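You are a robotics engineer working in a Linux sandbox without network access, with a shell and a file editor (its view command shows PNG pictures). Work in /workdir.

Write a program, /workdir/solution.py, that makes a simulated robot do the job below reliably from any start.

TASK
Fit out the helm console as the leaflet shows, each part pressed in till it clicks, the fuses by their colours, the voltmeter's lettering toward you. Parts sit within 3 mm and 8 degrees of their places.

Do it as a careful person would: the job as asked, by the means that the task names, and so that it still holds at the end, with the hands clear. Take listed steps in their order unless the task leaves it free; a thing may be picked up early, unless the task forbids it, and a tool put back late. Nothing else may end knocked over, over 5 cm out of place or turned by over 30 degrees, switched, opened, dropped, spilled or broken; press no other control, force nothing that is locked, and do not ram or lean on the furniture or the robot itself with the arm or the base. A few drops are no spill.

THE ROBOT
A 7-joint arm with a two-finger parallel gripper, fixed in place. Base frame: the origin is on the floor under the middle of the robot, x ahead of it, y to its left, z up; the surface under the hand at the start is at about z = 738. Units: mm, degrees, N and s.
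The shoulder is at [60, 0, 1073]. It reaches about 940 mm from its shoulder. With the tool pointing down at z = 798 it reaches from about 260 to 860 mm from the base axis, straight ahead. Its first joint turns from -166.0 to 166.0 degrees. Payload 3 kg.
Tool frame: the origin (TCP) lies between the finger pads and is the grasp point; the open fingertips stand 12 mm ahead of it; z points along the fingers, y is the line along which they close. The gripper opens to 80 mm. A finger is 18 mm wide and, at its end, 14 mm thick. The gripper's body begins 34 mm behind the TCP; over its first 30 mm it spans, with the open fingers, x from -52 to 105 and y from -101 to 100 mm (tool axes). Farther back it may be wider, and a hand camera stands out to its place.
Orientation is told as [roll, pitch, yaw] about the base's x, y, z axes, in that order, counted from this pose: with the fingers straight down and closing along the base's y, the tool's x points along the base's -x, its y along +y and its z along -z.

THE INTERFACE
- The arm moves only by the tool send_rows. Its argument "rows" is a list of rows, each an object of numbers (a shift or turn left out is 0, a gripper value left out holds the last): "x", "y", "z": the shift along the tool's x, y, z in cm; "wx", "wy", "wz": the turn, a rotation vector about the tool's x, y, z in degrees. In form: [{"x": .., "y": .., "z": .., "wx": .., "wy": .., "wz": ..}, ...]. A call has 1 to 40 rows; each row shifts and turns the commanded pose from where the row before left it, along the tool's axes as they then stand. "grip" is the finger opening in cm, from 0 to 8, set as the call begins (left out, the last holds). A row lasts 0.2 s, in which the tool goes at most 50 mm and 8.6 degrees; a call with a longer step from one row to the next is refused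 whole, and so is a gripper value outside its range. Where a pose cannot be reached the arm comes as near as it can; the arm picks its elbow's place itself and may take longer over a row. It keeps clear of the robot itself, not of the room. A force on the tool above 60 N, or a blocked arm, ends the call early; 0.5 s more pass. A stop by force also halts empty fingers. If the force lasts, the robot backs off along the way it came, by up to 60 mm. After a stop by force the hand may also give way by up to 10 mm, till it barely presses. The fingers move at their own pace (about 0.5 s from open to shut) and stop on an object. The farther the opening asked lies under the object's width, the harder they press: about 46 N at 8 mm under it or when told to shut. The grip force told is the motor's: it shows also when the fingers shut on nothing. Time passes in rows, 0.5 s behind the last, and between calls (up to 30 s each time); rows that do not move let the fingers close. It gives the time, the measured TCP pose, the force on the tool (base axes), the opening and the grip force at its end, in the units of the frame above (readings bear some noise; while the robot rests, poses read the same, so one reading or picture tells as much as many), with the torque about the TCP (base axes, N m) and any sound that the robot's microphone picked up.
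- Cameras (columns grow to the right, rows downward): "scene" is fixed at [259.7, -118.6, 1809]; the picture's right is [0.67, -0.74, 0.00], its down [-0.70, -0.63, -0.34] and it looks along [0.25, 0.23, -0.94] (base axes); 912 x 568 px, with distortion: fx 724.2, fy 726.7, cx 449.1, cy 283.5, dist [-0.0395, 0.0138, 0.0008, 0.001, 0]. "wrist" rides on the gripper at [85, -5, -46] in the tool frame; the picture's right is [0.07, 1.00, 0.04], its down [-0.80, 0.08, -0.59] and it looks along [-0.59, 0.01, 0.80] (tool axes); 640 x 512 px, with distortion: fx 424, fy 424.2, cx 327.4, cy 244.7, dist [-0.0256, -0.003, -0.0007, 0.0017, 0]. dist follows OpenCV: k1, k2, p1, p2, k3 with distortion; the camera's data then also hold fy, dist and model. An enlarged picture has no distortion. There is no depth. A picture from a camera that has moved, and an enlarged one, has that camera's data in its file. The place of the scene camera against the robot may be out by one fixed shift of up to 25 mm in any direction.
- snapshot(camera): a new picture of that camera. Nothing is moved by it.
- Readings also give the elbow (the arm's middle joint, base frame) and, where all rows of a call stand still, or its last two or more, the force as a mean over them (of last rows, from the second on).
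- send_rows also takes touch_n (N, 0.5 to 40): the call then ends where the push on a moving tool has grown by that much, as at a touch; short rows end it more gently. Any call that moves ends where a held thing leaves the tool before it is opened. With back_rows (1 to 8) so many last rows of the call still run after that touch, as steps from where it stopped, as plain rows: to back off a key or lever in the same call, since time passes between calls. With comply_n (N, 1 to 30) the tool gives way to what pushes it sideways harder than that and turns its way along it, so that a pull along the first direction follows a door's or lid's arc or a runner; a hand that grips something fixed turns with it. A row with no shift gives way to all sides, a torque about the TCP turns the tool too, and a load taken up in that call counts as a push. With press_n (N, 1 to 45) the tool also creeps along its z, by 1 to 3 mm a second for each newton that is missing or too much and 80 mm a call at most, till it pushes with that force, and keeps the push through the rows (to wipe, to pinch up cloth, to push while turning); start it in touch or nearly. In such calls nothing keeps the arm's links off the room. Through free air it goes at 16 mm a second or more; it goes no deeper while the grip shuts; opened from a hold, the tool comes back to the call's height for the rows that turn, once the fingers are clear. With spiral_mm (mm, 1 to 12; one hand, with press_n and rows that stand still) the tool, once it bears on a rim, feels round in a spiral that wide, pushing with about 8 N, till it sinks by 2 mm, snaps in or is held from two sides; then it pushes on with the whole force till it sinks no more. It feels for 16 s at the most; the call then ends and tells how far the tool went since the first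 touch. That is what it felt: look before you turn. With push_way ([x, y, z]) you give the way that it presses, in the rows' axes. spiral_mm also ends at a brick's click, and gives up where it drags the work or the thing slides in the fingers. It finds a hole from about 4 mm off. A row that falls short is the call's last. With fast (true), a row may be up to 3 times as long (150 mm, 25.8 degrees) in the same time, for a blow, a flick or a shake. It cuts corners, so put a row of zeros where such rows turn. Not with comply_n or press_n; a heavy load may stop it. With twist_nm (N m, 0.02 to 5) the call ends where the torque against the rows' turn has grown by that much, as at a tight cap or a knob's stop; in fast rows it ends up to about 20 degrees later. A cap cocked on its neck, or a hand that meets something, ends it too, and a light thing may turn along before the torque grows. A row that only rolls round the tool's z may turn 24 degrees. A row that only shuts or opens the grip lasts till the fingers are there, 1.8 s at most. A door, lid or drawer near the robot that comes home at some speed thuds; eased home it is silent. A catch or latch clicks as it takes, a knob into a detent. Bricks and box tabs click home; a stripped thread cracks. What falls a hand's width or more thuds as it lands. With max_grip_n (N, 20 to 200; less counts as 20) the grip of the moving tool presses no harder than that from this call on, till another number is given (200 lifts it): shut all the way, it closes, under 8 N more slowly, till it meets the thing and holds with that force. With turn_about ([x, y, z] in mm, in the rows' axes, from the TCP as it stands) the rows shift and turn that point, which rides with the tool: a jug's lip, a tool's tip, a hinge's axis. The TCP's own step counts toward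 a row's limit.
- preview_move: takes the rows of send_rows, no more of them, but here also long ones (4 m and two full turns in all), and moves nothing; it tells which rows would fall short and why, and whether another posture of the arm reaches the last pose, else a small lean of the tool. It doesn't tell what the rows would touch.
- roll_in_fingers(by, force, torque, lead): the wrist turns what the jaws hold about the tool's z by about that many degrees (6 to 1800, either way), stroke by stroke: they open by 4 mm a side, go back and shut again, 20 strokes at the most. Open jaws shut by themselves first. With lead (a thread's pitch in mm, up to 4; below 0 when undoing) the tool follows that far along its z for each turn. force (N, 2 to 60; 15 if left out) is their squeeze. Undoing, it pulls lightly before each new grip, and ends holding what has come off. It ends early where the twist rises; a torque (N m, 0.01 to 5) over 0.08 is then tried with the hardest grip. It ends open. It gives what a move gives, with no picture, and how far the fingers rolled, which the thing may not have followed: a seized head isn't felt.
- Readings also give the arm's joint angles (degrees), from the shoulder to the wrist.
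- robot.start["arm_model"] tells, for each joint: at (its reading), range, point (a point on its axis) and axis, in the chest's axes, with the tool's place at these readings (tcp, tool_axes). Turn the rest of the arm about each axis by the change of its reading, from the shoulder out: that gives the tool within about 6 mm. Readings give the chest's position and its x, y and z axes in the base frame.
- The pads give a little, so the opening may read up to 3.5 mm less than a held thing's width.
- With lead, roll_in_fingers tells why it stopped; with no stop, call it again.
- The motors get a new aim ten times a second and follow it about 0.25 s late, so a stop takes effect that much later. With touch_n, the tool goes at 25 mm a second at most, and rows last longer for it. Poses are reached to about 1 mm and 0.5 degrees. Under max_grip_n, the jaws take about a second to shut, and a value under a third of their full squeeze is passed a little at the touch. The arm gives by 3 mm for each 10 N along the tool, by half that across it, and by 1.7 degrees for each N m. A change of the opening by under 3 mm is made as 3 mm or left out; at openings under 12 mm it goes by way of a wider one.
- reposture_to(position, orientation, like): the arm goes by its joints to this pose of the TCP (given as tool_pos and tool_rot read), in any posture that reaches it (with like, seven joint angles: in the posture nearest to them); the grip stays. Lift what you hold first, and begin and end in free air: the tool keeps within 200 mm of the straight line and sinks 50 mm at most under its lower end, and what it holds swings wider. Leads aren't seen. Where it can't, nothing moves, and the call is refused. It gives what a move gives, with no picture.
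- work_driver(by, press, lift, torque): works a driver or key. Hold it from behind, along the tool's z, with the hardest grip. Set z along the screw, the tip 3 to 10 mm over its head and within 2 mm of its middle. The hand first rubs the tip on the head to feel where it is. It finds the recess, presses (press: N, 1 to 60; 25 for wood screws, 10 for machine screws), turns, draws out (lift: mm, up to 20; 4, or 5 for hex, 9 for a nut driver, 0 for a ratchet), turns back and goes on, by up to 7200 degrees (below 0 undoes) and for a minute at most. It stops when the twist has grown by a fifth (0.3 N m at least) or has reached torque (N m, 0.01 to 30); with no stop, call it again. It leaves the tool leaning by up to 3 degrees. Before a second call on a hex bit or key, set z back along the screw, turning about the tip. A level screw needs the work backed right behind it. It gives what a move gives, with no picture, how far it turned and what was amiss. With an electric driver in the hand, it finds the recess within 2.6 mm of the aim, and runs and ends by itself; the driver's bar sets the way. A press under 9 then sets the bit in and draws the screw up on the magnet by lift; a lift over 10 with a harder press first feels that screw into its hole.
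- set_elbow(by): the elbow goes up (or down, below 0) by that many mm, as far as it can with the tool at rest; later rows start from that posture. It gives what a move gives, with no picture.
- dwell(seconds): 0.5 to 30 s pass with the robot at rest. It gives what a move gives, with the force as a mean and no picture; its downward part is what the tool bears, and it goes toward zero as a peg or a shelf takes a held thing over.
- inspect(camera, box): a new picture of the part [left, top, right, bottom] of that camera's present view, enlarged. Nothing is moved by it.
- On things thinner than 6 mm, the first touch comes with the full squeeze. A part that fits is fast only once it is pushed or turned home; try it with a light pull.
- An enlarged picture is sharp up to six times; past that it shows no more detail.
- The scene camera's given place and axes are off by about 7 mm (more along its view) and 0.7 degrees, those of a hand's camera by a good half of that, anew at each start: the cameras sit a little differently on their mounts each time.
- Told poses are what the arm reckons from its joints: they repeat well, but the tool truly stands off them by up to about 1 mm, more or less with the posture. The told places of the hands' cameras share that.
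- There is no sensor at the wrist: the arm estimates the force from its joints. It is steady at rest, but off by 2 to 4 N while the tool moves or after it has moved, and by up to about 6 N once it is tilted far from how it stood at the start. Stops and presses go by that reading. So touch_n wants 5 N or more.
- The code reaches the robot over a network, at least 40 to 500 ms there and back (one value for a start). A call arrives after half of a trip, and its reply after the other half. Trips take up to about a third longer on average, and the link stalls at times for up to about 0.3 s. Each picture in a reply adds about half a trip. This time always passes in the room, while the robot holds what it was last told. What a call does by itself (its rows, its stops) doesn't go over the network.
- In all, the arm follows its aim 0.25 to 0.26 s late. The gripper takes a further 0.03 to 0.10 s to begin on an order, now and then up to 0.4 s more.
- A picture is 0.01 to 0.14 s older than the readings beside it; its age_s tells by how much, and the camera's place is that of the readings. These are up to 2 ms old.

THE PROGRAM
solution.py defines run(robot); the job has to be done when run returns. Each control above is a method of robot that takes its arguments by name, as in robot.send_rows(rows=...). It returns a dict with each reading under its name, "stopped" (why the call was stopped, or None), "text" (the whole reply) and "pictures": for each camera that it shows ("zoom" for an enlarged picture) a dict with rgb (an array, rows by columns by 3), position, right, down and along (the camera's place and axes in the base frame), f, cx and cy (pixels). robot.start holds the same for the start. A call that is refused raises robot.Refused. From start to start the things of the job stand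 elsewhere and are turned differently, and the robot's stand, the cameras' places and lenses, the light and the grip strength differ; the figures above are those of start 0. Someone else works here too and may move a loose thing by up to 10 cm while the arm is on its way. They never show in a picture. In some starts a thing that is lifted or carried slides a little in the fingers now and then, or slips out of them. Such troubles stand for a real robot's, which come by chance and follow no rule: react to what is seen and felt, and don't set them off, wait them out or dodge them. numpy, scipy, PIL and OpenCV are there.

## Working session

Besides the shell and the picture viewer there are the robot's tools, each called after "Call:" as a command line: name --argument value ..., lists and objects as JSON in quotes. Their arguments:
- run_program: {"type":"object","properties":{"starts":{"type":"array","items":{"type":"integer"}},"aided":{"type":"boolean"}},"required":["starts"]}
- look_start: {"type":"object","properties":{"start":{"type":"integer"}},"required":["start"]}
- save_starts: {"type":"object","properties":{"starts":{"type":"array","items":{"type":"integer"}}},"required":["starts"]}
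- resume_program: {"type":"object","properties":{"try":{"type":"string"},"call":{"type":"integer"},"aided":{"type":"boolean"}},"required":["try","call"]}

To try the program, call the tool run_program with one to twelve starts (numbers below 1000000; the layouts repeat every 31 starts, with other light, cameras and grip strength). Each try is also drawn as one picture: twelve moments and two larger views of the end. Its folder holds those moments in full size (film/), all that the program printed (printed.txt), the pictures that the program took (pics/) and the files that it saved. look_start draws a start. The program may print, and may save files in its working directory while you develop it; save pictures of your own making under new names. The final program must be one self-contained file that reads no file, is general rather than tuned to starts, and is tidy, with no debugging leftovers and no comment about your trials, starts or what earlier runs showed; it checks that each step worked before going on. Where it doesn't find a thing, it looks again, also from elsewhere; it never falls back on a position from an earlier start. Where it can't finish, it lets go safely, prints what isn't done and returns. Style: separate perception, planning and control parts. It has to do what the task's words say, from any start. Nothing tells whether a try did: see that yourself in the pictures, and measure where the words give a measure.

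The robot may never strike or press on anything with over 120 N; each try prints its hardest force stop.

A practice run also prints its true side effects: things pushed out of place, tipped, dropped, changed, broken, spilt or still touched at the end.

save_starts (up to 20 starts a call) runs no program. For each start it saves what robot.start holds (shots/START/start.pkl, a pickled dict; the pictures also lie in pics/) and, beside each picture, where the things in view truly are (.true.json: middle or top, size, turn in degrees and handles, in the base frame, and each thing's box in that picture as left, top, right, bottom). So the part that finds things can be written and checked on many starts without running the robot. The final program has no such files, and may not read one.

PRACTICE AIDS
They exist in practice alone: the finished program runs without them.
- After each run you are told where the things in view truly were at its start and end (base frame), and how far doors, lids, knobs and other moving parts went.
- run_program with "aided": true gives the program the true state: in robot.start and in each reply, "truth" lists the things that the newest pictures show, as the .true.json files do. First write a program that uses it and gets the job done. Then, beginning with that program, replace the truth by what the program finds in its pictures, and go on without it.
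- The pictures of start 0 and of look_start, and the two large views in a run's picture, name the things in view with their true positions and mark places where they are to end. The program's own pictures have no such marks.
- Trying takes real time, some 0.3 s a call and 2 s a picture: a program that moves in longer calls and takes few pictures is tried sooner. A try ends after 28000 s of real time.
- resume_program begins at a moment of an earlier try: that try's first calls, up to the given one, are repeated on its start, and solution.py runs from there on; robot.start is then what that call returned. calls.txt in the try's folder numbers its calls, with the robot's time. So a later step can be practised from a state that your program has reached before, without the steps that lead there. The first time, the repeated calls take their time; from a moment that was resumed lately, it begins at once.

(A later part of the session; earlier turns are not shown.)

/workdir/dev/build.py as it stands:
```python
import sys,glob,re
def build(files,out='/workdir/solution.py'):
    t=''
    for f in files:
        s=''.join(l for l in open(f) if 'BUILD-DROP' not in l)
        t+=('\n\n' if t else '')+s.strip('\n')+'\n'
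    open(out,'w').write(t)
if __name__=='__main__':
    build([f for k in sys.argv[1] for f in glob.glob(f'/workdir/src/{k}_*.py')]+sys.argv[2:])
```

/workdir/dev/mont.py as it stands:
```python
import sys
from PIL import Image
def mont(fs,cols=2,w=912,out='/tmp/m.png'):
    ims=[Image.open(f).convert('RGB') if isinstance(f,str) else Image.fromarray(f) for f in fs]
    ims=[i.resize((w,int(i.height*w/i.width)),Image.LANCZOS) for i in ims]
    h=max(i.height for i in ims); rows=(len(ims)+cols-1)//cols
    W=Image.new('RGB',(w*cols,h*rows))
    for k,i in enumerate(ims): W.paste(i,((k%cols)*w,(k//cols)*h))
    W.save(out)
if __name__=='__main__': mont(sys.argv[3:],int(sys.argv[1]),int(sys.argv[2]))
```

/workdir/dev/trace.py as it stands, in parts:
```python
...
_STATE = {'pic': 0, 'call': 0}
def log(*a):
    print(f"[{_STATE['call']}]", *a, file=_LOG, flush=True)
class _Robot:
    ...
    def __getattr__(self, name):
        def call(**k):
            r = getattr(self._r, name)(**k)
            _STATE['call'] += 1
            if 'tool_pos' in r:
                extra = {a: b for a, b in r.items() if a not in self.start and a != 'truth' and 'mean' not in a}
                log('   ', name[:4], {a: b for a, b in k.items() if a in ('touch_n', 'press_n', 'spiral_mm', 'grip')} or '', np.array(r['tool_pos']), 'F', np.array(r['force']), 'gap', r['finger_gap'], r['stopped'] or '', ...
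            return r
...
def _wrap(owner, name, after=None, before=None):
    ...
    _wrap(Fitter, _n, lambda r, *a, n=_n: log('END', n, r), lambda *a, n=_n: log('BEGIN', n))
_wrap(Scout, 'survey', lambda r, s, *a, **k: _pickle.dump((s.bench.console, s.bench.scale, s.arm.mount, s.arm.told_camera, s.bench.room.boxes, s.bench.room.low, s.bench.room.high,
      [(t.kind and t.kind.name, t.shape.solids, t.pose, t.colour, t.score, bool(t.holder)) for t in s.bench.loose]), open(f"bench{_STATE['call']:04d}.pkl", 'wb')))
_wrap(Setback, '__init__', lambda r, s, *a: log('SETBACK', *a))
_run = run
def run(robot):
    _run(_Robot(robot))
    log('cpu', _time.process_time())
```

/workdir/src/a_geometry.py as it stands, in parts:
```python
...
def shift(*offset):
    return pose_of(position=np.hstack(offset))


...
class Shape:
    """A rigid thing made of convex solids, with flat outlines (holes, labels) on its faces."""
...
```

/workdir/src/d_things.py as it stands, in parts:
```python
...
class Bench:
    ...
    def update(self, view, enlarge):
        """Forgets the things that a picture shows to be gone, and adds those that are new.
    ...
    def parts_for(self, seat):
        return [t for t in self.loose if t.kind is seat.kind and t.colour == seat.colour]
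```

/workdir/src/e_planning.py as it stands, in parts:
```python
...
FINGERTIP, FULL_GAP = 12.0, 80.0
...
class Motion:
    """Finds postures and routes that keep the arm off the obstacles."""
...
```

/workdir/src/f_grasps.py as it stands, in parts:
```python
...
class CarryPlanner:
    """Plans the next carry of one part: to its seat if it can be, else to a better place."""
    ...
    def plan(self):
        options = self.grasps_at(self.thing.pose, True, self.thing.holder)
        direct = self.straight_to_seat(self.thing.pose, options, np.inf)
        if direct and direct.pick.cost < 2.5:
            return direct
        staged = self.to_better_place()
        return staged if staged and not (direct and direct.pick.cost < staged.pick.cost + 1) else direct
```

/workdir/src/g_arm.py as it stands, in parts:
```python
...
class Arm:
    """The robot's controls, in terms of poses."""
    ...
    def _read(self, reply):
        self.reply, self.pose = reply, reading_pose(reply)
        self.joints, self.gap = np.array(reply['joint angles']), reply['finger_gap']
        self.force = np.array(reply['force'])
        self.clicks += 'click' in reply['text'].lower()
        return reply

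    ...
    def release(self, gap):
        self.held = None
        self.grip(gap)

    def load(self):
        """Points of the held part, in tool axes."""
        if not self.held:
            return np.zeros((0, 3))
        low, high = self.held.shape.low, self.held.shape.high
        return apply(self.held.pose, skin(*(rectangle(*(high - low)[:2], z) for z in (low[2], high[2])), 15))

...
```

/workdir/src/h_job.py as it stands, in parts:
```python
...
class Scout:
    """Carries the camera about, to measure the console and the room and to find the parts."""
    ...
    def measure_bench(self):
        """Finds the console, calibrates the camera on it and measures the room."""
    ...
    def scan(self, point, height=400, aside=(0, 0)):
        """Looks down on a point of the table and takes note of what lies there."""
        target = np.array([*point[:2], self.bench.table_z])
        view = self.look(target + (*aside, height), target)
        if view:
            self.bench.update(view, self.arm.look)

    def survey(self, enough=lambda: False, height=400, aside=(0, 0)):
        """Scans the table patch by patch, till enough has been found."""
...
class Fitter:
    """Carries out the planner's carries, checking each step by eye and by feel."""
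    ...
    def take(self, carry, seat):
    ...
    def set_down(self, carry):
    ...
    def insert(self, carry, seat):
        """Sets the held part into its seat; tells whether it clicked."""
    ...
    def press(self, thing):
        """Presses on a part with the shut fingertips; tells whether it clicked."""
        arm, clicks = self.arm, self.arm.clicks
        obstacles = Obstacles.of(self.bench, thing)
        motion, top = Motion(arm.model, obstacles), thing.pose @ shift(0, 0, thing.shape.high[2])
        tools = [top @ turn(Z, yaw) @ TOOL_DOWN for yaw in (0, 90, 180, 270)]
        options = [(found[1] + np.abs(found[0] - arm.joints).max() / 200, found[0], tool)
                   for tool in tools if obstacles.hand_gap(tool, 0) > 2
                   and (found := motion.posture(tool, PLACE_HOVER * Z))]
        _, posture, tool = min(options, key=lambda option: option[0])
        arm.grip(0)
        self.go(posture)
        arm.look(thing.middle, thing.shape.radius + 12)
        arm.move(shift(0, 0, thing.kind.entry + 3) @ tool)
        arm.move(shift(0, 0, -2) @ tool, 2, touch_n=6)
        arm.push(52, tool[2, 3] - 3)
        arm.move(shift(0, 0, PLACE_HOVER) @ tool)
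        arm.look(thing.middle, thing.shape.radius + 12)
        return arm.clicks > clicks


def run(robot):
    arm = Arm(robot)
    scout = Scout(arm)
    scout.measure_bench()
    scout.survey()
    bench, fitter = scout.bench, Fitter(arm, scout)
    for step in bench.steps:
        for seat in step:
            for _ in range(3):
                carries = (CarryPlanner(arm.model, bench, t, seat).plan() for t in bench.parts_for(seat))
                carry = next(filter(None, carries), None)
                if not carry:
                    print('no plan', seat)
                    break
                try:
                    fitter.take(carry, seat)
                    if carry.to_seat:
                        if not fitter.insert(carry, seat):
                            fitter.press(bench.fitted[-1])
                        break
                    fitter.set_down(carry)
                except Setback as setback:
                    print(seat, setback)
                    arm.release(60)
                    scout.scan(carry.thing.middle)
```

View /tmp/m.png

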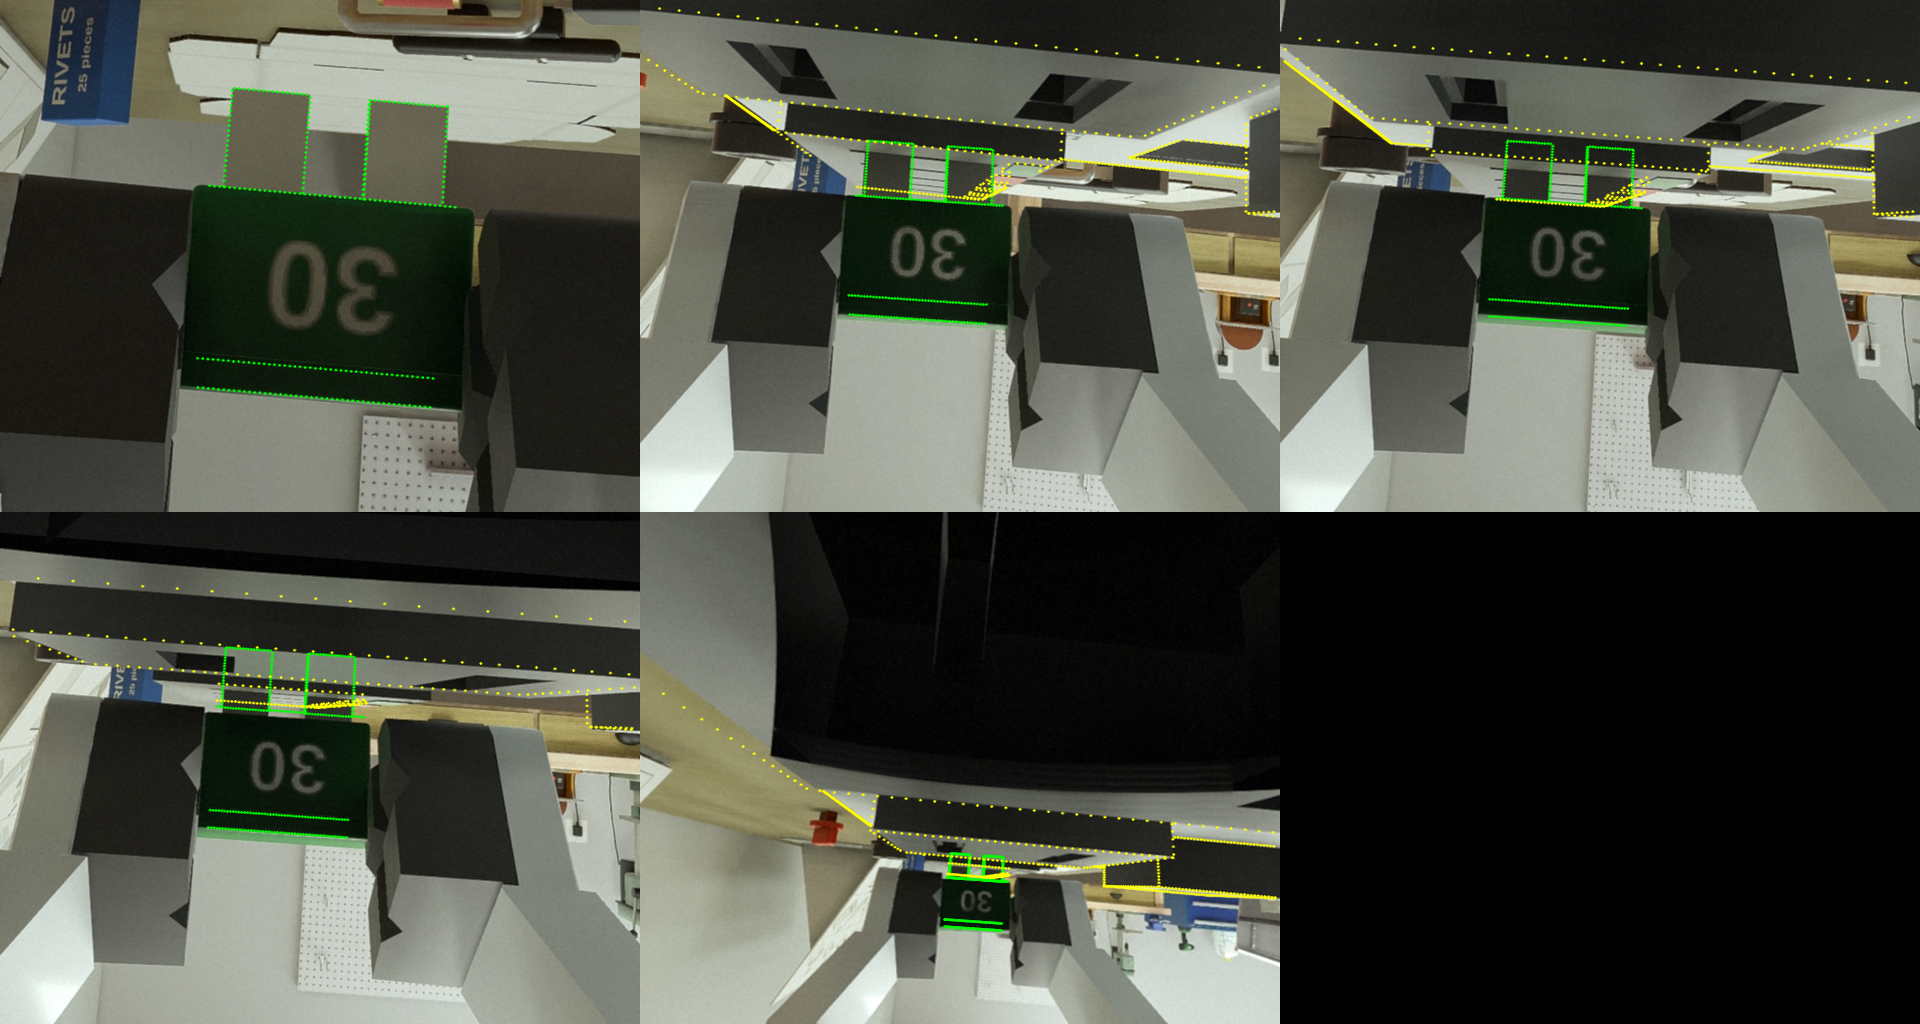

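```bash
cd /workdir && python3 - <<'EOF'
import re
s=open('src/h_job.py').read()
s=s[:s.index('def run(robot):')]
s=s.replace("top = Motion(arm.model, obstacles), thing.pose @ shift(0, 0, thing.shape.high[2])","top = Motion(arm.model, obstacles), thing.pose @ shift(0, 0, thing.shape.high[2] + FINGERTIP)")
s+='''class Job:
    def __init__(self, robot):
        self.arm = Arm(robot)
        self.scout = Scout(self.arm)
        self.bench = self.fitter = None
        self.done = []

    def prepare(self):
        self.scout.measure_bench()
        self.scout.survey()
        self.bench, self.fitter = self.scout.bench, Fitter(self.arm, self.scout)

    def attempt(self, seat):
        arm, bench, fitter = self.arm, self.bench, self.fitter
        carries = (CarryPlanner(arm.model, bench, t, seat).plan() for t in bench.parts_for(seat))
        carry = next(filter(None, carries), None)
        if not carry:
            print('no plan', seat)
            return
        try:
            fitter.take(carry, seat)
            if carry.to_seat:
                if not fitter.insert(carry, seat):
                    fitter.press(bench.fitted[-1])
                self.done.append(seat)
            else:
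                fitter.set_down(carry)
        except Setback as setback:
            print(seat, setback)
            arm.release(60)
            self.scout.scan(carry.thing.middle)

    def work(self):
        for step in self.bench.steps:
            for seat in step:
                for _ in range(3):
                    if seat not in self.done:
                        self.attempt(seat)


def run(robot):
    job = Job(robot)
    job.prepare()
    job.work()
'''
open('src/h_job.py','w').write(s)

t=open('dev/trace.py').read()
t=t.replace("and 'mean' not in a}","and 'mean' not in a and 'joints allow' not in a and 'stopped in' not in a}")
t=t.replace("r['stopped'] or ''","(r['stopped'] or '').split(';')[0].replace('the force on the tool changed by as much as was asked', 'touch')")
t=t.replace("('touch_n', 'press_n', 'spiral_mm', 'grip')} or ''","('touch_n', 'press_n', 'spiral_mm', 'grip', 'comply_n')} or ''").replace("{a: b for a, b in k.items()","{a: round(b, 2) for a, b in k.items()")
t=t[:t.index("_wrap(Scout, 'survey'")]
t+='''_wrap(Setback, '__init__', lambda r, s, *a: log('SETBACK', *a))
import sys as _sys, types as _types
_sol = _sys.modules['sol'] = _types.ModuleType('sol')
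for _k, _v in list(globals().items()):
    if isinstance(_v, type) and _v.__module__ == Job.__dict__.get('_m', Shape.__module__ if _k == 'Shape' else _v.__module__) and _v.__module__ == __name__:
        _v.__module__ = 'sol'; setattr(_sol, _k, _v)
def checkpoint(job, *extra):
    robot, job.arm.robot, lens, reply = job.arm.robot, None, job.arm.lens, job.arm.reply
    job.arm.reply = None; lens.rgb = lens.smooth = None
    _pickle.dump((job, *extra), open(f"ck{_STATE['call']:04d}.pkl", 'wb'))
    job.arm.robot, job.arm.reply = robot, reply
_wrap(Job, 'attempt', None, lambda job, *a: (_STATE.update(job=job), checkpoint(job)))
_wrap(Fitter, 'insert', None, lambda f, *a: checkpoint(_STATE['job'], *a))
def restore(robot, path):
    job, *extra = _pickle.load(open(path, 'rb'))
    _STATE.update(call=int(path[-8:-4]), job=job)
    job.arm.robot = _Robot(robot)
    if 'tool_pos' in robot.start: job.arm._read(robot.start)
    return job, *extra
_run = run
def run(robot):
    _run(_Robot(robot))
    log('cpu', _time.process_time())
'''
t=t.replace("if isinstance(_v, type) and _v.__module__ == Job.__dict__.get('_m', Shape.__module__ if _k == 'Shape' else _v.__module__) and _v.__module__ == __name__:","if isinstance(_v, type) and _v.__module__ == _home:").replace("_sol = _sys","_home = Job.__module__\n_sol = _sys")
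open('dev/trace.py','w').write(t)
EOF
sed -i 's/return \[t for t in self.loose if t.kind is seat.kind and t.colour == seat.colour\]/parts = [t for t in self.loose if t.kind is seat.kind and t.colour == seat.colour]\n        return sorted(parts, key=lambda t: -min(t.score, 1.55))/' src/d_things.py
python3 dev/build.py abcdefgh dev/trace.py
```

```text
(no output)
```

Call:
run_program --starts '[3]'

```text
start 3: the program crashed; ended at 367 s after 316 calls; force stops 2, the hardest at 75 N; side effects: none; picture: runs/014_start3/film.png
truly, at the start (base frame, mm): lamp rocker middle [689.0, 454.0, 743.0], turned -47.0 degrees; lamp rocker middle [381.0, 273.0, 743.0], turned -98.0 degrees; lamp rocker middle [639.0, 329.0, 743.0], turned -122.0 degrees; horn rocker middle [333.0, 455.0, 743.0], turned -176.0 degrees; voltmeter middle [416.0, -222.0, 746.0], turned 132.0 degrees; power outlet barrel middle [627.0, 191.0, 751.0], turned -150.0 degrees; main switch grip middle [589.0, 489.0, 747.0], turned 82.0 degrees; cube relay middle [479.0, 365.0, 745.0], turned 90.0 degrees; cube relay middle [396.0, 356.0, 745.0], turned 13.0 degrees; terminal boot middle [534.0, 391.0, 741.0], turned 104.0 degrees; terminal boot middle [446.0, -115.0, 741.0], turned 78.0 degrees; blade fuse middle [317.0, -218.0, 734.0], turned -78.0 degrees; blade fuse middle [489.0, -103.0, 734.0], turned -146.0 degrees; blade fuse middle [569.0, -280.0, 734.0], turned 77.0 degrees; blade fuse middle [496.0, -201.0, 746.0], turned 88.0 degrees; blade fuse middle [361.0, -234.0, 734.0], turned 118.0 degrees
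truly, at the end (base frame, mm): lamp rocker middle [689.0, 454.0, 743.0], turned -47.0 degrees; lamp rocker middle [381.0, 273.0, 743.0], turned -98.0 degrees; lamp rocker middle [639.0, 329.0, 743.0], turned -122.0 degrees; horn rocker middle [333.0, 455.0, 743.0], turned -176.0 degrees; voltmeter middle [416.0, -222.0, 746.0], turned 132.0 degrees; power outlet barrel middle [627.0, 191.0, 751.0], turned -150.0 degrees; main switch grip middle [589.0, 489.0, 747.0], turned 82.0 degrees; cube relay middle [479.0, 365.0, 745.0], turned 90.0 degrees; cube relay middle [396.0, 356.0, 745.0], turned 13.0 degrees; terminal boot middle [534.0, 391.0, 741.0], turned 104.0 degrees; terminal boot middle [446.0, -115.0, 741.0], turned 78.0 degrees; blade fuse middle [561.0, 101.0, 785.0], turned -88.0 degrees; blade fuse middle [318.0, -310.0, 734.0], turned -120.0 degrees; blade fuse middle [560.0, 124.0, 785.0], turned -87.0 degrees; blade fuse middle [496.0, -201.0, 746.0], turned 88.0 degrees; blade fuse middle [562.0, 77.0, 785.0], turned -88.0 degrees
yellow fuse the grasp missed
blue fuse there is no room for the hand
blue fuse no clear way was found
Traceback (most recent call last):
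  File "solution.py", line 1732, in attempt
    fitter.take(carry, seat)
    ~~~~~~~~~~~^^^^^^^^^^^^^
  File "solution.py", line 1781, in g
    r = f(*a, **k)
  File "solution.py", line 1612, in take
    self.go(carry.pick.posture)
    ~~~~~~~^^^^^^^^^^^^^^^^^^^^
  File "solution.py", line 1607, in go
    raise Setback('no clear way was found')
sol.Setback: no clear way was found

During handling of the above exception, another exception occurred:

Traceback (most recent call last):
  File "solution.py", line 1827, in run
    _run(_Robot(robot))
    ~~~~^^^^^^^^^^^^^^^
  File "solution.py", line 1755, in run
    job.work()
    ~~~~~~~~^^
  File "solution.py", line 1749, in work
    self.attempt(seat)
    ~~~~~~~~~~~~^^^^^^
  File "solution.py", line 1781, in g
    r = f(*a, **k)
  File "solution.py", line 1742, in attempt
    self.scout.scan(carry.thing.middle)
    ~~~~~~~~~~~~~~~^^^^^^^^^^^^^^^^^^^^
  File "solution.py", line 1580, in scan
    view = self.look(target + (*aside, height), target)
  File "solution.py", line 1534, in look
    return self.arm.look() if any(map(self.travel, itertools.islice(postures, 4))) else None
                              ~~~^^^^^^^^^^^^^^^^^^^^^^^^^^^^^^^^^^^^^^^^^^^^^^^^^
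  File "solution.py", line 1527, in travel
    self.arm.swing(stop)
    ~~~~~~~~~~~~~~^^^^^^
  File "solution.py", line 1487, in swing
    raise Setback(f"the arm stopped on its way: {reply['stopped']}")
sol.Setback: the arm stopped on its way: the force on the tool passed its limit at 75 N (the readings are from after the stop); the commanded pose is now the measured one
```

```bash
cd /workdir/runs/014_start3; cat > /workdir/dev/lg <<'EOF'
#!/bin/bash
# lg run from to : log lines between call numbers
awk -v a=${2:-0} -v b=${3:-99999} '{n=substr($1,2,length($1)-2)+0; if(n>=a&&n<=b)print}' /workdir/runs/$1*/log.txt | sed 's/  */ /g; s/\[ /[/g; s/ \]/]/g; s/stopped in row/@/; s/array//g' | cut -c1-${W:-200}
EOF
chmod +x /workdir/dev/lg; /workdir/dev/lg 014 | grep -v "send\|repo" | head -120
```

```text
[22] ADD black relay [-289.3 -95.5 -25.4] 1.77 [-1. 0. -0.]
[23] ADD black relay [-294.7 -12.8 -25.4] 1.84 [-1. -0. 0.]
[24] ADD red boot [-319. 43.9 -29.3] 1.93 [-0. 0. 1.]
[25] ADD red rocker [-390.4 -155.7 -27.8] 1.49 [1. -0. 0.1]
[26] ADD red switch grip [-414.8 101.9 -23.4] 1.86 [-0. -0. 1.]
[27] ADD None None [-458.2 -11.7 -16.5] 0.0 [61.2 41.7 90.]
[28] ADD None None [-492.6 110. -16.5] 0.0 [49. 62. 90.]
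[29] ADD None None [-579.5 121. -16.6] 0.0 [38.3 68. 90.]
[30] ADD None None [-578.3 -12. -16.5] 0.0 [89.9 21.1 90.]
[31] ADD None None [-624.9 -59.9 -16.5] 0.0 [85.9 21.2 90.]
[34] ADD black rocker [-251.9 145.6 -27.9] 1.51 [1. 0. 0.1]
[35] ADD black rocker [-376.1 200.5 -27.9] 1.71 [1. -0. 0.1]
[36] ADD None None [-462.6 -16.1 -16.5] 0.0 [59.1 40.2 90.]
[37] ADD None None [-495.1 103.8 -16.5] 0.0 [56. 49.7 90.]
[38] ADD None None [-584.3 141. -16.6] 0.0 [58.7 67.9 90.]
[41] ADD black outlet [-115.6 129.2 -19.5] 1.79 [0. 0. 1.]
[44] ADD black rocker [-206.4 -113.2 -27.8] 1.58 [1. 0. 0.1]
[47] ADD green fuse [299.9 -151.8 -36.6] 1.8 [-1. -0. 0.]
[48] ADD black voltmeter [289.4 -95.9 -24.5] 1.68 [-0. -0. 1.]
[49] ADD white fuse card [301. -17.5 -33.] 1.83 [-0. -0. 1.]
[49] ADD red fuse [271.9 -15.3 -24.1] 1.5 [0. 0. 1.]
[50] ADD red fuse [281.9 -194.4 -36.6] 1.74 [-1. 0. 0.]
[51] ADD black boot [183.9 -62.1 -29.1] 1.91 [0. -0. 1.]
[52] ADD blue fuse [173.2 -18.4 -36.7] 1.73 [-1. -0. 0.]
[57] ADD clear cover [370. 168.6 -25.3] 1.99 [0. 0. 1.]
[58] ADD yellow fuse [352.7 55. -36.6] 1.82 [-1. -0. 0.]
[60] PLAN green fuse [299.9 -151.8 -36.6] up [-1. -0. 0.] (False, 'w', 18, 'lean', 3, 3, 'cost', ([2.2, 0.2, 0.3]), 'proud', 0.0) 1.5 s
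[60] BEGIN take
[64] CONFIRM fuse True [-0.4 0.4 0. 0. -0. 0.2]
[73] END take None
[73] BEGIN set_down
[78] INHAND [-0.2 0.4 0.1 -0.1 -0.7 0.2] origin [0.4 -0.4 -0.1] 0.97
[80] ADD green fuse [-527. -198. -36.7] 1.8 [-1. 0. 0.]
[82] END set_down None
[82] PLAN green fuse [-527. -198. -36.7] up [-1. 0. 0.] (True, 'w', 18, 'lean', 52, 35, 'cost', ([3. , 0.2, 2.6]), 'proud', 2.8) 0.2 s
[82] BEGIN take
[87] CONFIRM fuse True [-1. 1.6 -0. 0. 0. 0.1]
[100] END take None
[100] BEGIN insert
[103] CONSOLE [-0. -0.3 0.2]
[104] INHAND [0.2 -0.3 -0.8 0.6 -0.2 -0.3] origin [0.5 -0.6 0.6] 0.91
[112] END insert False
[112] BEGIN press
[129] END press False
[129] PLAN red fuse [281.9 -194.4 -36.6] up [-1. 0. 0.] (False, 'w', 18, 'lean', 10, 10, 'cost', ([0.3, 0.2, 0.]), 'proud', 0.0) 2.3 s
[129] BEGIN take
[133] CONFIRM fuse True [-1. -0. 0. 0. 0. 0.]
[142] END take None
[142] BEGIN set_down
[147] INHAND [-0.1 -0.6 0.3 0.1 1.5 -0.1] origin [0.2 0.6 -0.1] 0.53
[149] ADD red fuse [-527. -198. -36.7] 1.74 [-1. 0. 0.]
[151] END set_down None
[151] PLAN red fuse [-527. -198. -36.7] up [-1. 0. 0.] (True, 'w', 18, 'lean', 52, 35, 'cost', ([3. , 0.2, 2.6]), 'proud', 2.8) 0.2 s
[151] BEGIN take
[155] CONFIRM fuse True [0.1 0. -0. -0. 0. -0.1]
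[166] END take None
[166] BEGIN insert
[168] CONSOLE [-0.7 -0.1 0.1]
[169] INHAND [0.3 0.3 -0.8 -0.1 -0.2 -0.] origin [-0.3 -0.6 0.5] 0.91
[179] END insert False
[179] BEGIN press
[200] END press False
[200] PLAN yellow fuse [352.7 55. -36.6] up [-1. -0. 0.] (False, 'w', 18, 'lean', 0, 0, 'cost', ([0., 0., 0.]), 'proud', 0.0) 1.5 s
[200] BEGIN take
[204] CONFIRM fuse True [-0.7 -0.8 0. 0. -0. 0.1]
[217] SETBACK the grasp missed
[221] CONFIRM fuse False [0. 0. 0. 0. 0. 0.]
[222] ADD yellow fuse [256.8 70.5 -36.7] 1.81 [-1. 0. 0.]
[222] PLAN yellow fuse [256.8 70.5 -36.7] up [-1. 0. 0.] (False, 'w', 18, 'lean', 0, 0, 'cost', ([0., 0., 0.]), 'proud', 0.0) 1.3 s
[222] BEGIN take
[226] CONFIRM fuse True [-0.8 -0.7 0. 0. 0. 0.1]
[234] END take None
[234] BEGIN set_down
[237] INHAND [-0. 0.1 -1. 0.2 -0.5 -0.2] origin [0.1 0.1 0.9] 0.99
[239] ADD yellow fuse [373. -198. -36.7] 1.81 [-1. 0. 0.]
[241] END set_down None
[241] PLAN yellow fuse [373. -198. -36.7] up [-1. 0. 0.] (True, 'w', 18, 'lean', 52, 35, 'cost', ([3. , 0. , 2.6]), 'proud', 2.8) 0.2 s
[241] BEGIN take
[245] CONFIRM fuse True [0.7 -0.1 0. 0. -0. 0.5]
[252] END take None
[252] BEGIN insert
[255] CONSOLE [-1. -0.2 0.2]
[256] INHAND [-0.1 0.5 0.6 0.1 -0.3 -0.2] origin [-0.5 0.5 -0.3] 0.9
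[264] END insert False
[264] BEGIN press
[285] END press False
[285] PLAN blue fuse [173.2 -18.4 -36.7] up [-1. -0. 0.] (False, 'w', 18, 'lean', 0, 0, 'cost', ([0. , 2.1, 0.]), 'proud', 0.0) 1.6 s
[285] BEGIN take
[290] CONFIRM fuse True [-0.2 0.4 0. 0. -0. -0.1]
[290] SETBACK there is no room for the hand
[293] PLAN blue fuse [172.8 -18.6 -36.7] up [-1. -0. 0.] (False, 'w', 18, 'lean', 10, 10, 'cost', ([0.3, 1.6, 0.7]), 'proud', 0.0) 1.2 s
[293] BEGIN take
[297] CONFIRM fuse True [-0.2 -0.2 0. 0. -0. 0.]
[305] END take None
[305] BEGIN set_down
[308] INHAND [0.1 0.1 -0.8 -0.1 -0.7 0.1] origin [-0.1 0. 0.8] 0.96
[310] ADD blue fuse [373. -198. -36.7] 1.73 [-1. 0. 0.]
[312] END set_down None
[312] PLAN blue fuse [373. -198. -36.7] up [-1. 0. 0.] (True, 'w', 18, 'lean', 10, 77, 'cost', ([0.8, 0.4, 4.8]), 'proud', 2.4) 0.1 s
[312] BEGIN take
[313] SETBACK no clear way was found
[316] SETBACK the arm stopped on its way: the force on the tool passed its limit at 75 N (the readings are from after the stop); the commanded pose is now the measured one
```

```bash
cd /workdir; dev/lg 014 104 129;  dev/lg 014 170 218; dev/lg 014 257 264; dev/lg 014 310; cd runs/014_start3; ls pics | tr '\n' ' ' | cut -c700-
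```

```text
[104] INHAND [0.2 -0.3 -0.8 0.6 -0.2 -0.3] origin [0.5 -0.6 0.6] 0.91
[105] send [563.6 65.9 805.2] F [-2. 1.2 -1.2] gap 17.4 
[106] send [563.4 66. 805.3] F [-2. 1.4 -1.6] gap 17.4 
[107] send [562.7 65.2 805.4] F [-0.6 1.5 -1.6] gap 17.4 
[108] send [562.7 65.3 805.3] F [-0.5 1.5 -1.6] gap 17.4 
[109] send {'touch_n': 8} [562.6 65.7 801.6] F [-0.8 0.8 -0.9] gap 17.4 @ 6: touch 
[110] send {'grip': 2.4} [562.6 65.7 801.6] F [-1.2 0.7 -0.9] gap 24.4 
[111] send [563. 46.3 864.5] F [-0.8 1. -2.2] gap 24.4 
[112] END insert False
[112] BEGIN press
[113] send {'grip': 0.0} [563.1 46.2 864.2] F [-0.9 1. -2.4] gap 0.0 
[114] repo [562.6 77.4 867.2] F [-1. 0.3 -0.6] gap 0.0 
[116] send [563. 77.8 816.] F [-0.1 0.5 0.3] gap 0.0 
[117] send {'touch_n': 6} [562.7 78.1 814.2] F [0. 0.1 1.5] gap 0.0 @ 4: touch 
[118] send [564.3 78. 813.7] F [0.5 -0.5 6.3] gap 0.0 
[119] send [564.6 77.9 813.4] F [0.8 -0.8 9.9] gap 0.0 
[120] send [566.2 78. 812.6] F [3.4 -1.8 15.] gap 0.0 
[121] send [567.6 78.1 811.9] F [5.6 -0.9 18.4] gap 0.0 
[122] send [568.3 78.4 810.7] F [6.1 0.6 21.5] gap 0.0 
[123] send [568.8 78.5 810.3] F [5.9 -0.5 26.3] gap 0.0 
[124] send [569.2 78.4 809.9] F [3.9 1.2 33.1] gap 0.0 
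[125] send [569.3 78.6 809.8] F [4. 0.4 37.7] gap 0.0 
[126] send [569.7 78.9 809.5] F [2.5 0.3 41.8] gap 0.0 
[127] send [568.7 78.5 806.8] F [-0.3 -0.5 0.1] gap 0.0 @ 1: the force on the tool passed its limit at 64 N (the readings are from after the stop) {'heard': 'snap', 'stops so far': '1, the hardest at 
[128] send [563.5 77.7 865.6] F [0.4 -0.5 -1.9] gap 0.0 {'stops so far': '1, the hardest at 64 N'}
[129] END press False
[129] PLAN red fuse [281.9 -194.4 -36.6] up [-1. 0. 0.] (False, 'w', 18, 'lean', 10, 10, 'cost', ([0.3, 0.2, 0.]), 'proud', 0.0) 2.3 s
[129] BEGIN take
[170] send [561.9 90. 806.] F [-0.7 0.6 0.2] gap 17.4 {'stops so far': '1, the hardest at 64 N'}
[171] send [562.4 89.6 805.8] F [-0.9 0.6 -0.5] gap 17.4 {'stops so far': '1, the hardest at 64 N'}
[172] send [561.4 88.7 805.] F [-0.3 0.7 0.2] gap 17.4 {'stops so far': '1, the hardest at 64 N'}
[173] send [561.6 89.5 805.2] F [-0.8 1.2 -0.2] gap 17.4 {'stops so far': '1, the hardest at 64 N'}
[174] send [561.5 89.7 805.3] F [-1.2 1. 0.] gap 17.4 {'stops so far': '1, the hardest at 64 N'}
[175] send [561.6 89.6 805.4] F [-1.1 0.9 0.1] gap 17.4 {'stops so far': '1, the hardest at 64 N'}
[176] send {'touch_n': 8} [563.2 89.1 801.7] F [-2.5 1.5 1.6] gap 17.4 @ 6: touch {'stops so far': '1, the hardest at 64 N'}
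[177] send {'grip': 2.4} [562.8 89.3 801.5] F [-2.3 1.5 0.] gap 24.4 {'stops so far': '1, the hardest at 64 N'}
[178] send [562.8 69.4 863.9] F [-0.3 2.4 -1.9] gap 24.4 {'stops so far': '1, the hardest at 64 N'}
[179] END insert False
[179] BEGIN press
[180] send {'grip': 0.0} [562.6 69.8 863.7] F [-0.6 2.3 -1.5] gap 0.0 {'stops so far': '1, the hardest at 64 N'}
[181] repo [561.7 101.5 866.9] F [-1.4 -0.7 -0.8] gap 0.0 {'stops so far': '1, the hardest at 64 N'}
[183] send [561.8 100.6 816.2] F [-0.8 -0.2 1.4] gap 0.0 {'stops so far': '1, the hardest at 64 N'}
[184] send {'touch_n': 6} [562.1 100.9 813.7] F [-1.2 0.5 1.5] gap 0.0 @ 4: touch {'stops so far': '1, the hardest at 64 N'}
[185] send [562. 100.9 813.4] F [-1.2 -0.3 6.5] gap 0.0 {'stops so far': '1, the hardest at 64 N'}
[186] send [563.8 101.1 812.8] F [-0.8 -0.7 11.7] gap 0.0 {'stops so far': '1, the hardest at 64 N'}
[187] send [564.6 100.7 812.] F [-0.7 -0.9 14.2] gap 0.0 {'stops so far': '1, the hardest at 64 N'}
[188] send [566.2 100.8 810.8] F [3.4 -1.3 15.9] gap 0.0 {'stops so far': '1, the hardest at 64 N'}
[189] send [566.9 100.9 810.3] F [3.2 -1. 22.] gap 0.0 {'stops so far': '1, the hardest at 64 N'}
[190] send [569.5 100.9 806.9] F [9.2 -1.5 19.1] gap 0.0 {'heard': 'snap', 'stops so far': '1, the hardest at 64 N'}
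[191] send [570. 101.1 806.4] F [7.5 -1.9 25.4] gap 0.0 {'stops so far': '1, the hardest at 64 N'}
[192] send [570.2 101. 806.2] F [7.1 -1.9 31.5] gap 0.0 {'stops so far': '1, the hardest at 64 N'}
[193] send [570.3 101. 806.1] F [4.7 -1.8 37.3] gap 0.0 {'stops so far': '1, the hardest at 64 N'}
[194] send [570.3 101. 806.1] F [3. -2. 42.2] gap 0.0 {'stops so far': '1, the hardest at 64 N'}
[195] send [570.3 101. 806.1] F [2.2 -2.3 44.6] gap 0.0 {'stops so far': '1, the hardest at 64 N'}
[196] send [570.3 101. 806.] F [1.3 -2.3 46.6] gap 0.0 {'stops so far': '1, the hardest at 64 N'}
[197] send [570.3 101. 806.] F [1.5 -2.3 46.5] gap 0.0 {'stops so far': '1, the hardest at 64 N'}
[198] send [570.3 101. 806.] F [0.6 -2.4 48.9] gap 0.0 {'stops so far': '1, the hardest at 64 N'}
[199] send [554.1 100.3 842.3] F [1. 0. -1.1] gap 0.0 {'stops so far': '1, the hardest at 64 N'}
[200] END press False
[200] PLAN yellow fuse [352.7 55. -36.6] up [-1. -0. 0.] (False, 'w', 18, 'lean', 0, 0, 'cost', ([0., 0., 0.]), 'proud', 0.0) 1.5 s
[200] BEGIN take
[201] send {'grip': 3.0} [554.3 100.2 842.3] F [0.8 -0.1 -0.9] gap 30.0 {'stops so far': '1, the hardest at 64 N'}
[202] repo [569.7 -281. 809.9] F [-1.3 0.6 -0.3] gap 30.0 {'stops so far': '1, the hardest at 64 N'}
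[204] CONFIRM fuse True [-0.7 -0.8 0. 0. -0. 0.1]
[205] send {'grip': 3.0} [569.8 -280.8 809.8] F [-1.2 0.7 -0.4] gap 30.0 {'stops so far': '1, the hardest at 64 N'}
[206] send [568.9 -283.1 772.7] F [-0.9 1.2 0.9] gap 30.0 {'stops so far': '1, the hardest at 64 N'}
[207] send [568.7 -282. 771.5] F [-0.7 0.2 1.] gap 30.0 {'stops so far': '1, the hardest at 64 N'}
[208] send {'touch_n': 7} [569.2 -282.8 747.4] F [-0.4 0.5 0.7] gap 30.0 {'stops so far': '1, the hardest at 64 N'}
[209] send [568.5 -281.5 747.6] F [-0.3 0.3 1.1] gap 30.0 {'stops so far': '1, the hardest at 64 N'}
[210] send [569.5 -282.5 747.7] F [-1. -0.3 0.7] gap 30.0 {'stops so far': '1, the hardest at 64 N'}
[211] send [569.3 -282.6 747.6] F [-1. -0.2 0.6] gap 30.0 {'stops so far': '1, the hardest at 64 N'}
[212] send [568.6 -281.5 747.4] F [-0.8 -0.6 0.7] gap 30.0 {'stops so far': '1, the hardest at 64 N'}
[213] send [569.2 -282.7 746.5] F [-1.1 -0.2 0.4] gap 30.0 {'stops so far': '1, the hardest at 64 N'}
[214] send {'touch_n': 6} [569.6 -282.5 743.9] F [-0.2 -0.6 0.5] gap 30.0 @ 8: touch {'stops so far': '1, the hardest at 64 N'}
[215] send {'grip': 0.0} [569.1 -281.7 744.2] F [-0.2 -1.8 0.5] gap 0.0 {'stops so far': '1, the hardest at 64 N'}
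[216] send {'grip': 3.0} [569.1 -281.7 744.2] F [-0.2 -1.7 0.5] gap 30.0 {'stops so far': '1, the hardest at 64 N'}
[217] send [569.1 -282.1 808.9] F [-0.1 -0.4 -2.5] gap 30.0 {'stops so far': '1, the hardest at 64 N'}
[217] SETBACK the grasp missed
[218] send {'grip': 6.0} [569.2 -282.3 809.2] F [-0.2 -0.5 -2.4] gap 60.1 {'stops so far': '1, the hardest at 64 N'}
[257] send [559.8 111.1 806.4] F [-1.5 1.4 1.5] gap 17.4 {'stops so far': '1, the hardest at 64 N'}
[258] send [561.4 110.8 806.8] F [-2.2 1.2 0.9] gap 17.4 {'stops so far': '1, the hardest at 64 N'}
[259] send [560.7 111.9 806.7] F [-2. 1.3 1.2] gap 17.4 {'stops so far': '1, the hardest at 64 N'}
[260] send [561. 111.3 805.7] F [-1.1 1.6 1.9] gap 17.4 {'stops so far': '1, the hardest at 64 N'}
[261] send {'touch_n': 8} [561.6 110.3 802.5] F [-1. 0.7 2.1] gap 17.4 @ 5: touch {'stops so far': '1, the hardest at 64 N'}
[262] send {'grip': 2.4} [561. 111.1 802.5] F [-1.6 0.8 2.1] gap 24.4 {'stops so far': '1, the hardest at 64 N'}
[263] send [561.3 91.2 864.9] F [-2.2 2. -1.8] gap 24.4 {'stops so far': '1, the hardest at 64 N'}
[264] END insert False
[264] BEGIN press
[310] send {'touch_n': 6} [319.7 -307.3 745.2] F [-1.1 0.2 1.3] gap 17.4 @ 9: touch {'stops so far': '1, the hardest at 64 N'}
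[310] ADD blue fuse [373. -198. -36.7] 1.73 [-1. 0. 0.]
[311] send {'grip': 3.0} [319.8 -307.4 745.2] F [-1. 0.4 1.4] gap 30.4 {'stops so far': '1, the hardest at 64 N'}
[312] send [316.9 -311.8 810.2] F [0.2 0. -0.7] gap 30.4 {'stops so far': '1, the hardest at 64 N'}
[312] END set_down None
[312] PLAN blue fuse [373. -198. -36.7] up [-1. 0. 0.] (True, 'w', 18, 'lean', 10, 77, 'cost', ([0.8, 0.4, 4.8]), 'proud', 2.4) 0.1 s
[312] BEGIN take
[313] send {'grip': 3.0} [316.9 -312. 810.] F [0.2 -0.1 -0.5] gap 30.4 {'stops so far': '1, the hardest at 64 N'}
[313] SETBACK no clear way was found
[314] send {'grip': 6.0} [316.9 -312. 810.] F [0.2 0. -0.5] gap 60.5 {'stops so far': '1, the hardest at 64 N'}
[315] repo [316.8 -312.4 855.8] F [-0.8 -0.9 -1.3] gap 60.5 {'stops so far': '1, the hardest at 64 N'}
[316] repo [369.4 -337.6 907.8] F [-0.8 2.4 2.] gap 60.5 the force on the tool passed its limit at 75 N (the readings are from after the stop) {'stops so far': '2, the hardest at 75 N'}
[316] SETBACK the arm stopped on its way: the force on the tool passed its limit at 75 N (the readings are from after the stop); the commanded pose is now the measured one
g 041_zoom.json 041_zoom.png 043_zoom.json 043_zoom.png 044_zoom.json 044_zoom.png 046_wrist.json 046_wrist.png 047_zoom.json 047_zoom.png 050_wrist.json 050_wrist.png 051_zoom.json 051_zoom.png 053_wrist.json 053_wrist.png 054_zoom.json 054_zoom.png 055_zoom.json 055_zoom.png 056_zoom.json 056_zoom.png 058_zoom.json 058_zoom.png 059_zoom.json 059_zoom.png 060_zoom.json 060_zoom.png 062_wrist.json 062_wrist.png 065_wrist.json 065_wrist.png 066_zoom.json 066_zoom.png 067_zoom.json 067_zoom.png 069_wrist.json 069_wrist.png 073_wrist.json 073_wrist.png 074_zoom.json 074_zoom.png 090_wrist.json 090_wrist.png 091_zoom.json 091_zoom.png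 102_wrist.json 102_wrist.png 103_zoom.json 103_zoom.png 122_wrist.json 122_wrist.png 123_zoom.json 123_zoom.png 132_zoom.json 132_zoom.png 135_zoom.json 135_zoom.png 151_zoom.json 151_zoom.png 155_wrist.json 155_wrist.png 156_zoom.json 156_zoom.png 171_wrist.json 171_wrist.png 172_zoom.json 172_zoom.png 180_wrist.json 180_wrist.png 181_zoom.json 181_zoom.png 196_wrist.json 196_wrist.png 197_zoom.json 197_zoom.png 207_zoom.json 207_zoom.png 211_zoom.json 211_zoom.png 230_zoom.json 230_zoom.png 234_wrist.json 234_wrist.png 235_zoom.json 235_zoom.png 253_wrist.json 253_wrist.png 254_zoom.json 254_zoom.png 255_zoom.json 255_zoom.png 258_wrist.json 258_wrist.png 259_zoom.json 259_zoom.png 270_wrist.json 270_wrist.png 271_zoom.json 271_zoom.png 279_wrist.json 279_wrist.png 280_zoom.json 280_zoom.png 291_wrist.json 291_wrist.png 292_zoom.json 292_zoom.png 300_zoom.json 300_zoom.png 303_zoom.json 303_zoom.png 322_zoom.json 322_zoom.png 327_wrist.json 327_wrist.png 328_zoom.json 328_zoom.png 331_wrist.json 331_wrist.png 334_wrist.json 334_wrist.png 335_zoom.json 335_zoom.png 346_wrist.json 346_wrist.png 347_zoom.json 347_zoom.png 
```

```bash
cd /workdir/runs/014_start3; python3 ../../dev/mont.py 3 560 pics/132_zoom.png pics/135_zoom.png pics/151_zoom.png pics/211_zoom.png pics/303_zoom.png pics/322_zoom.png film/11* pics/346_wrist.png pics/000_scene.png
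```

```text
(no output)
```

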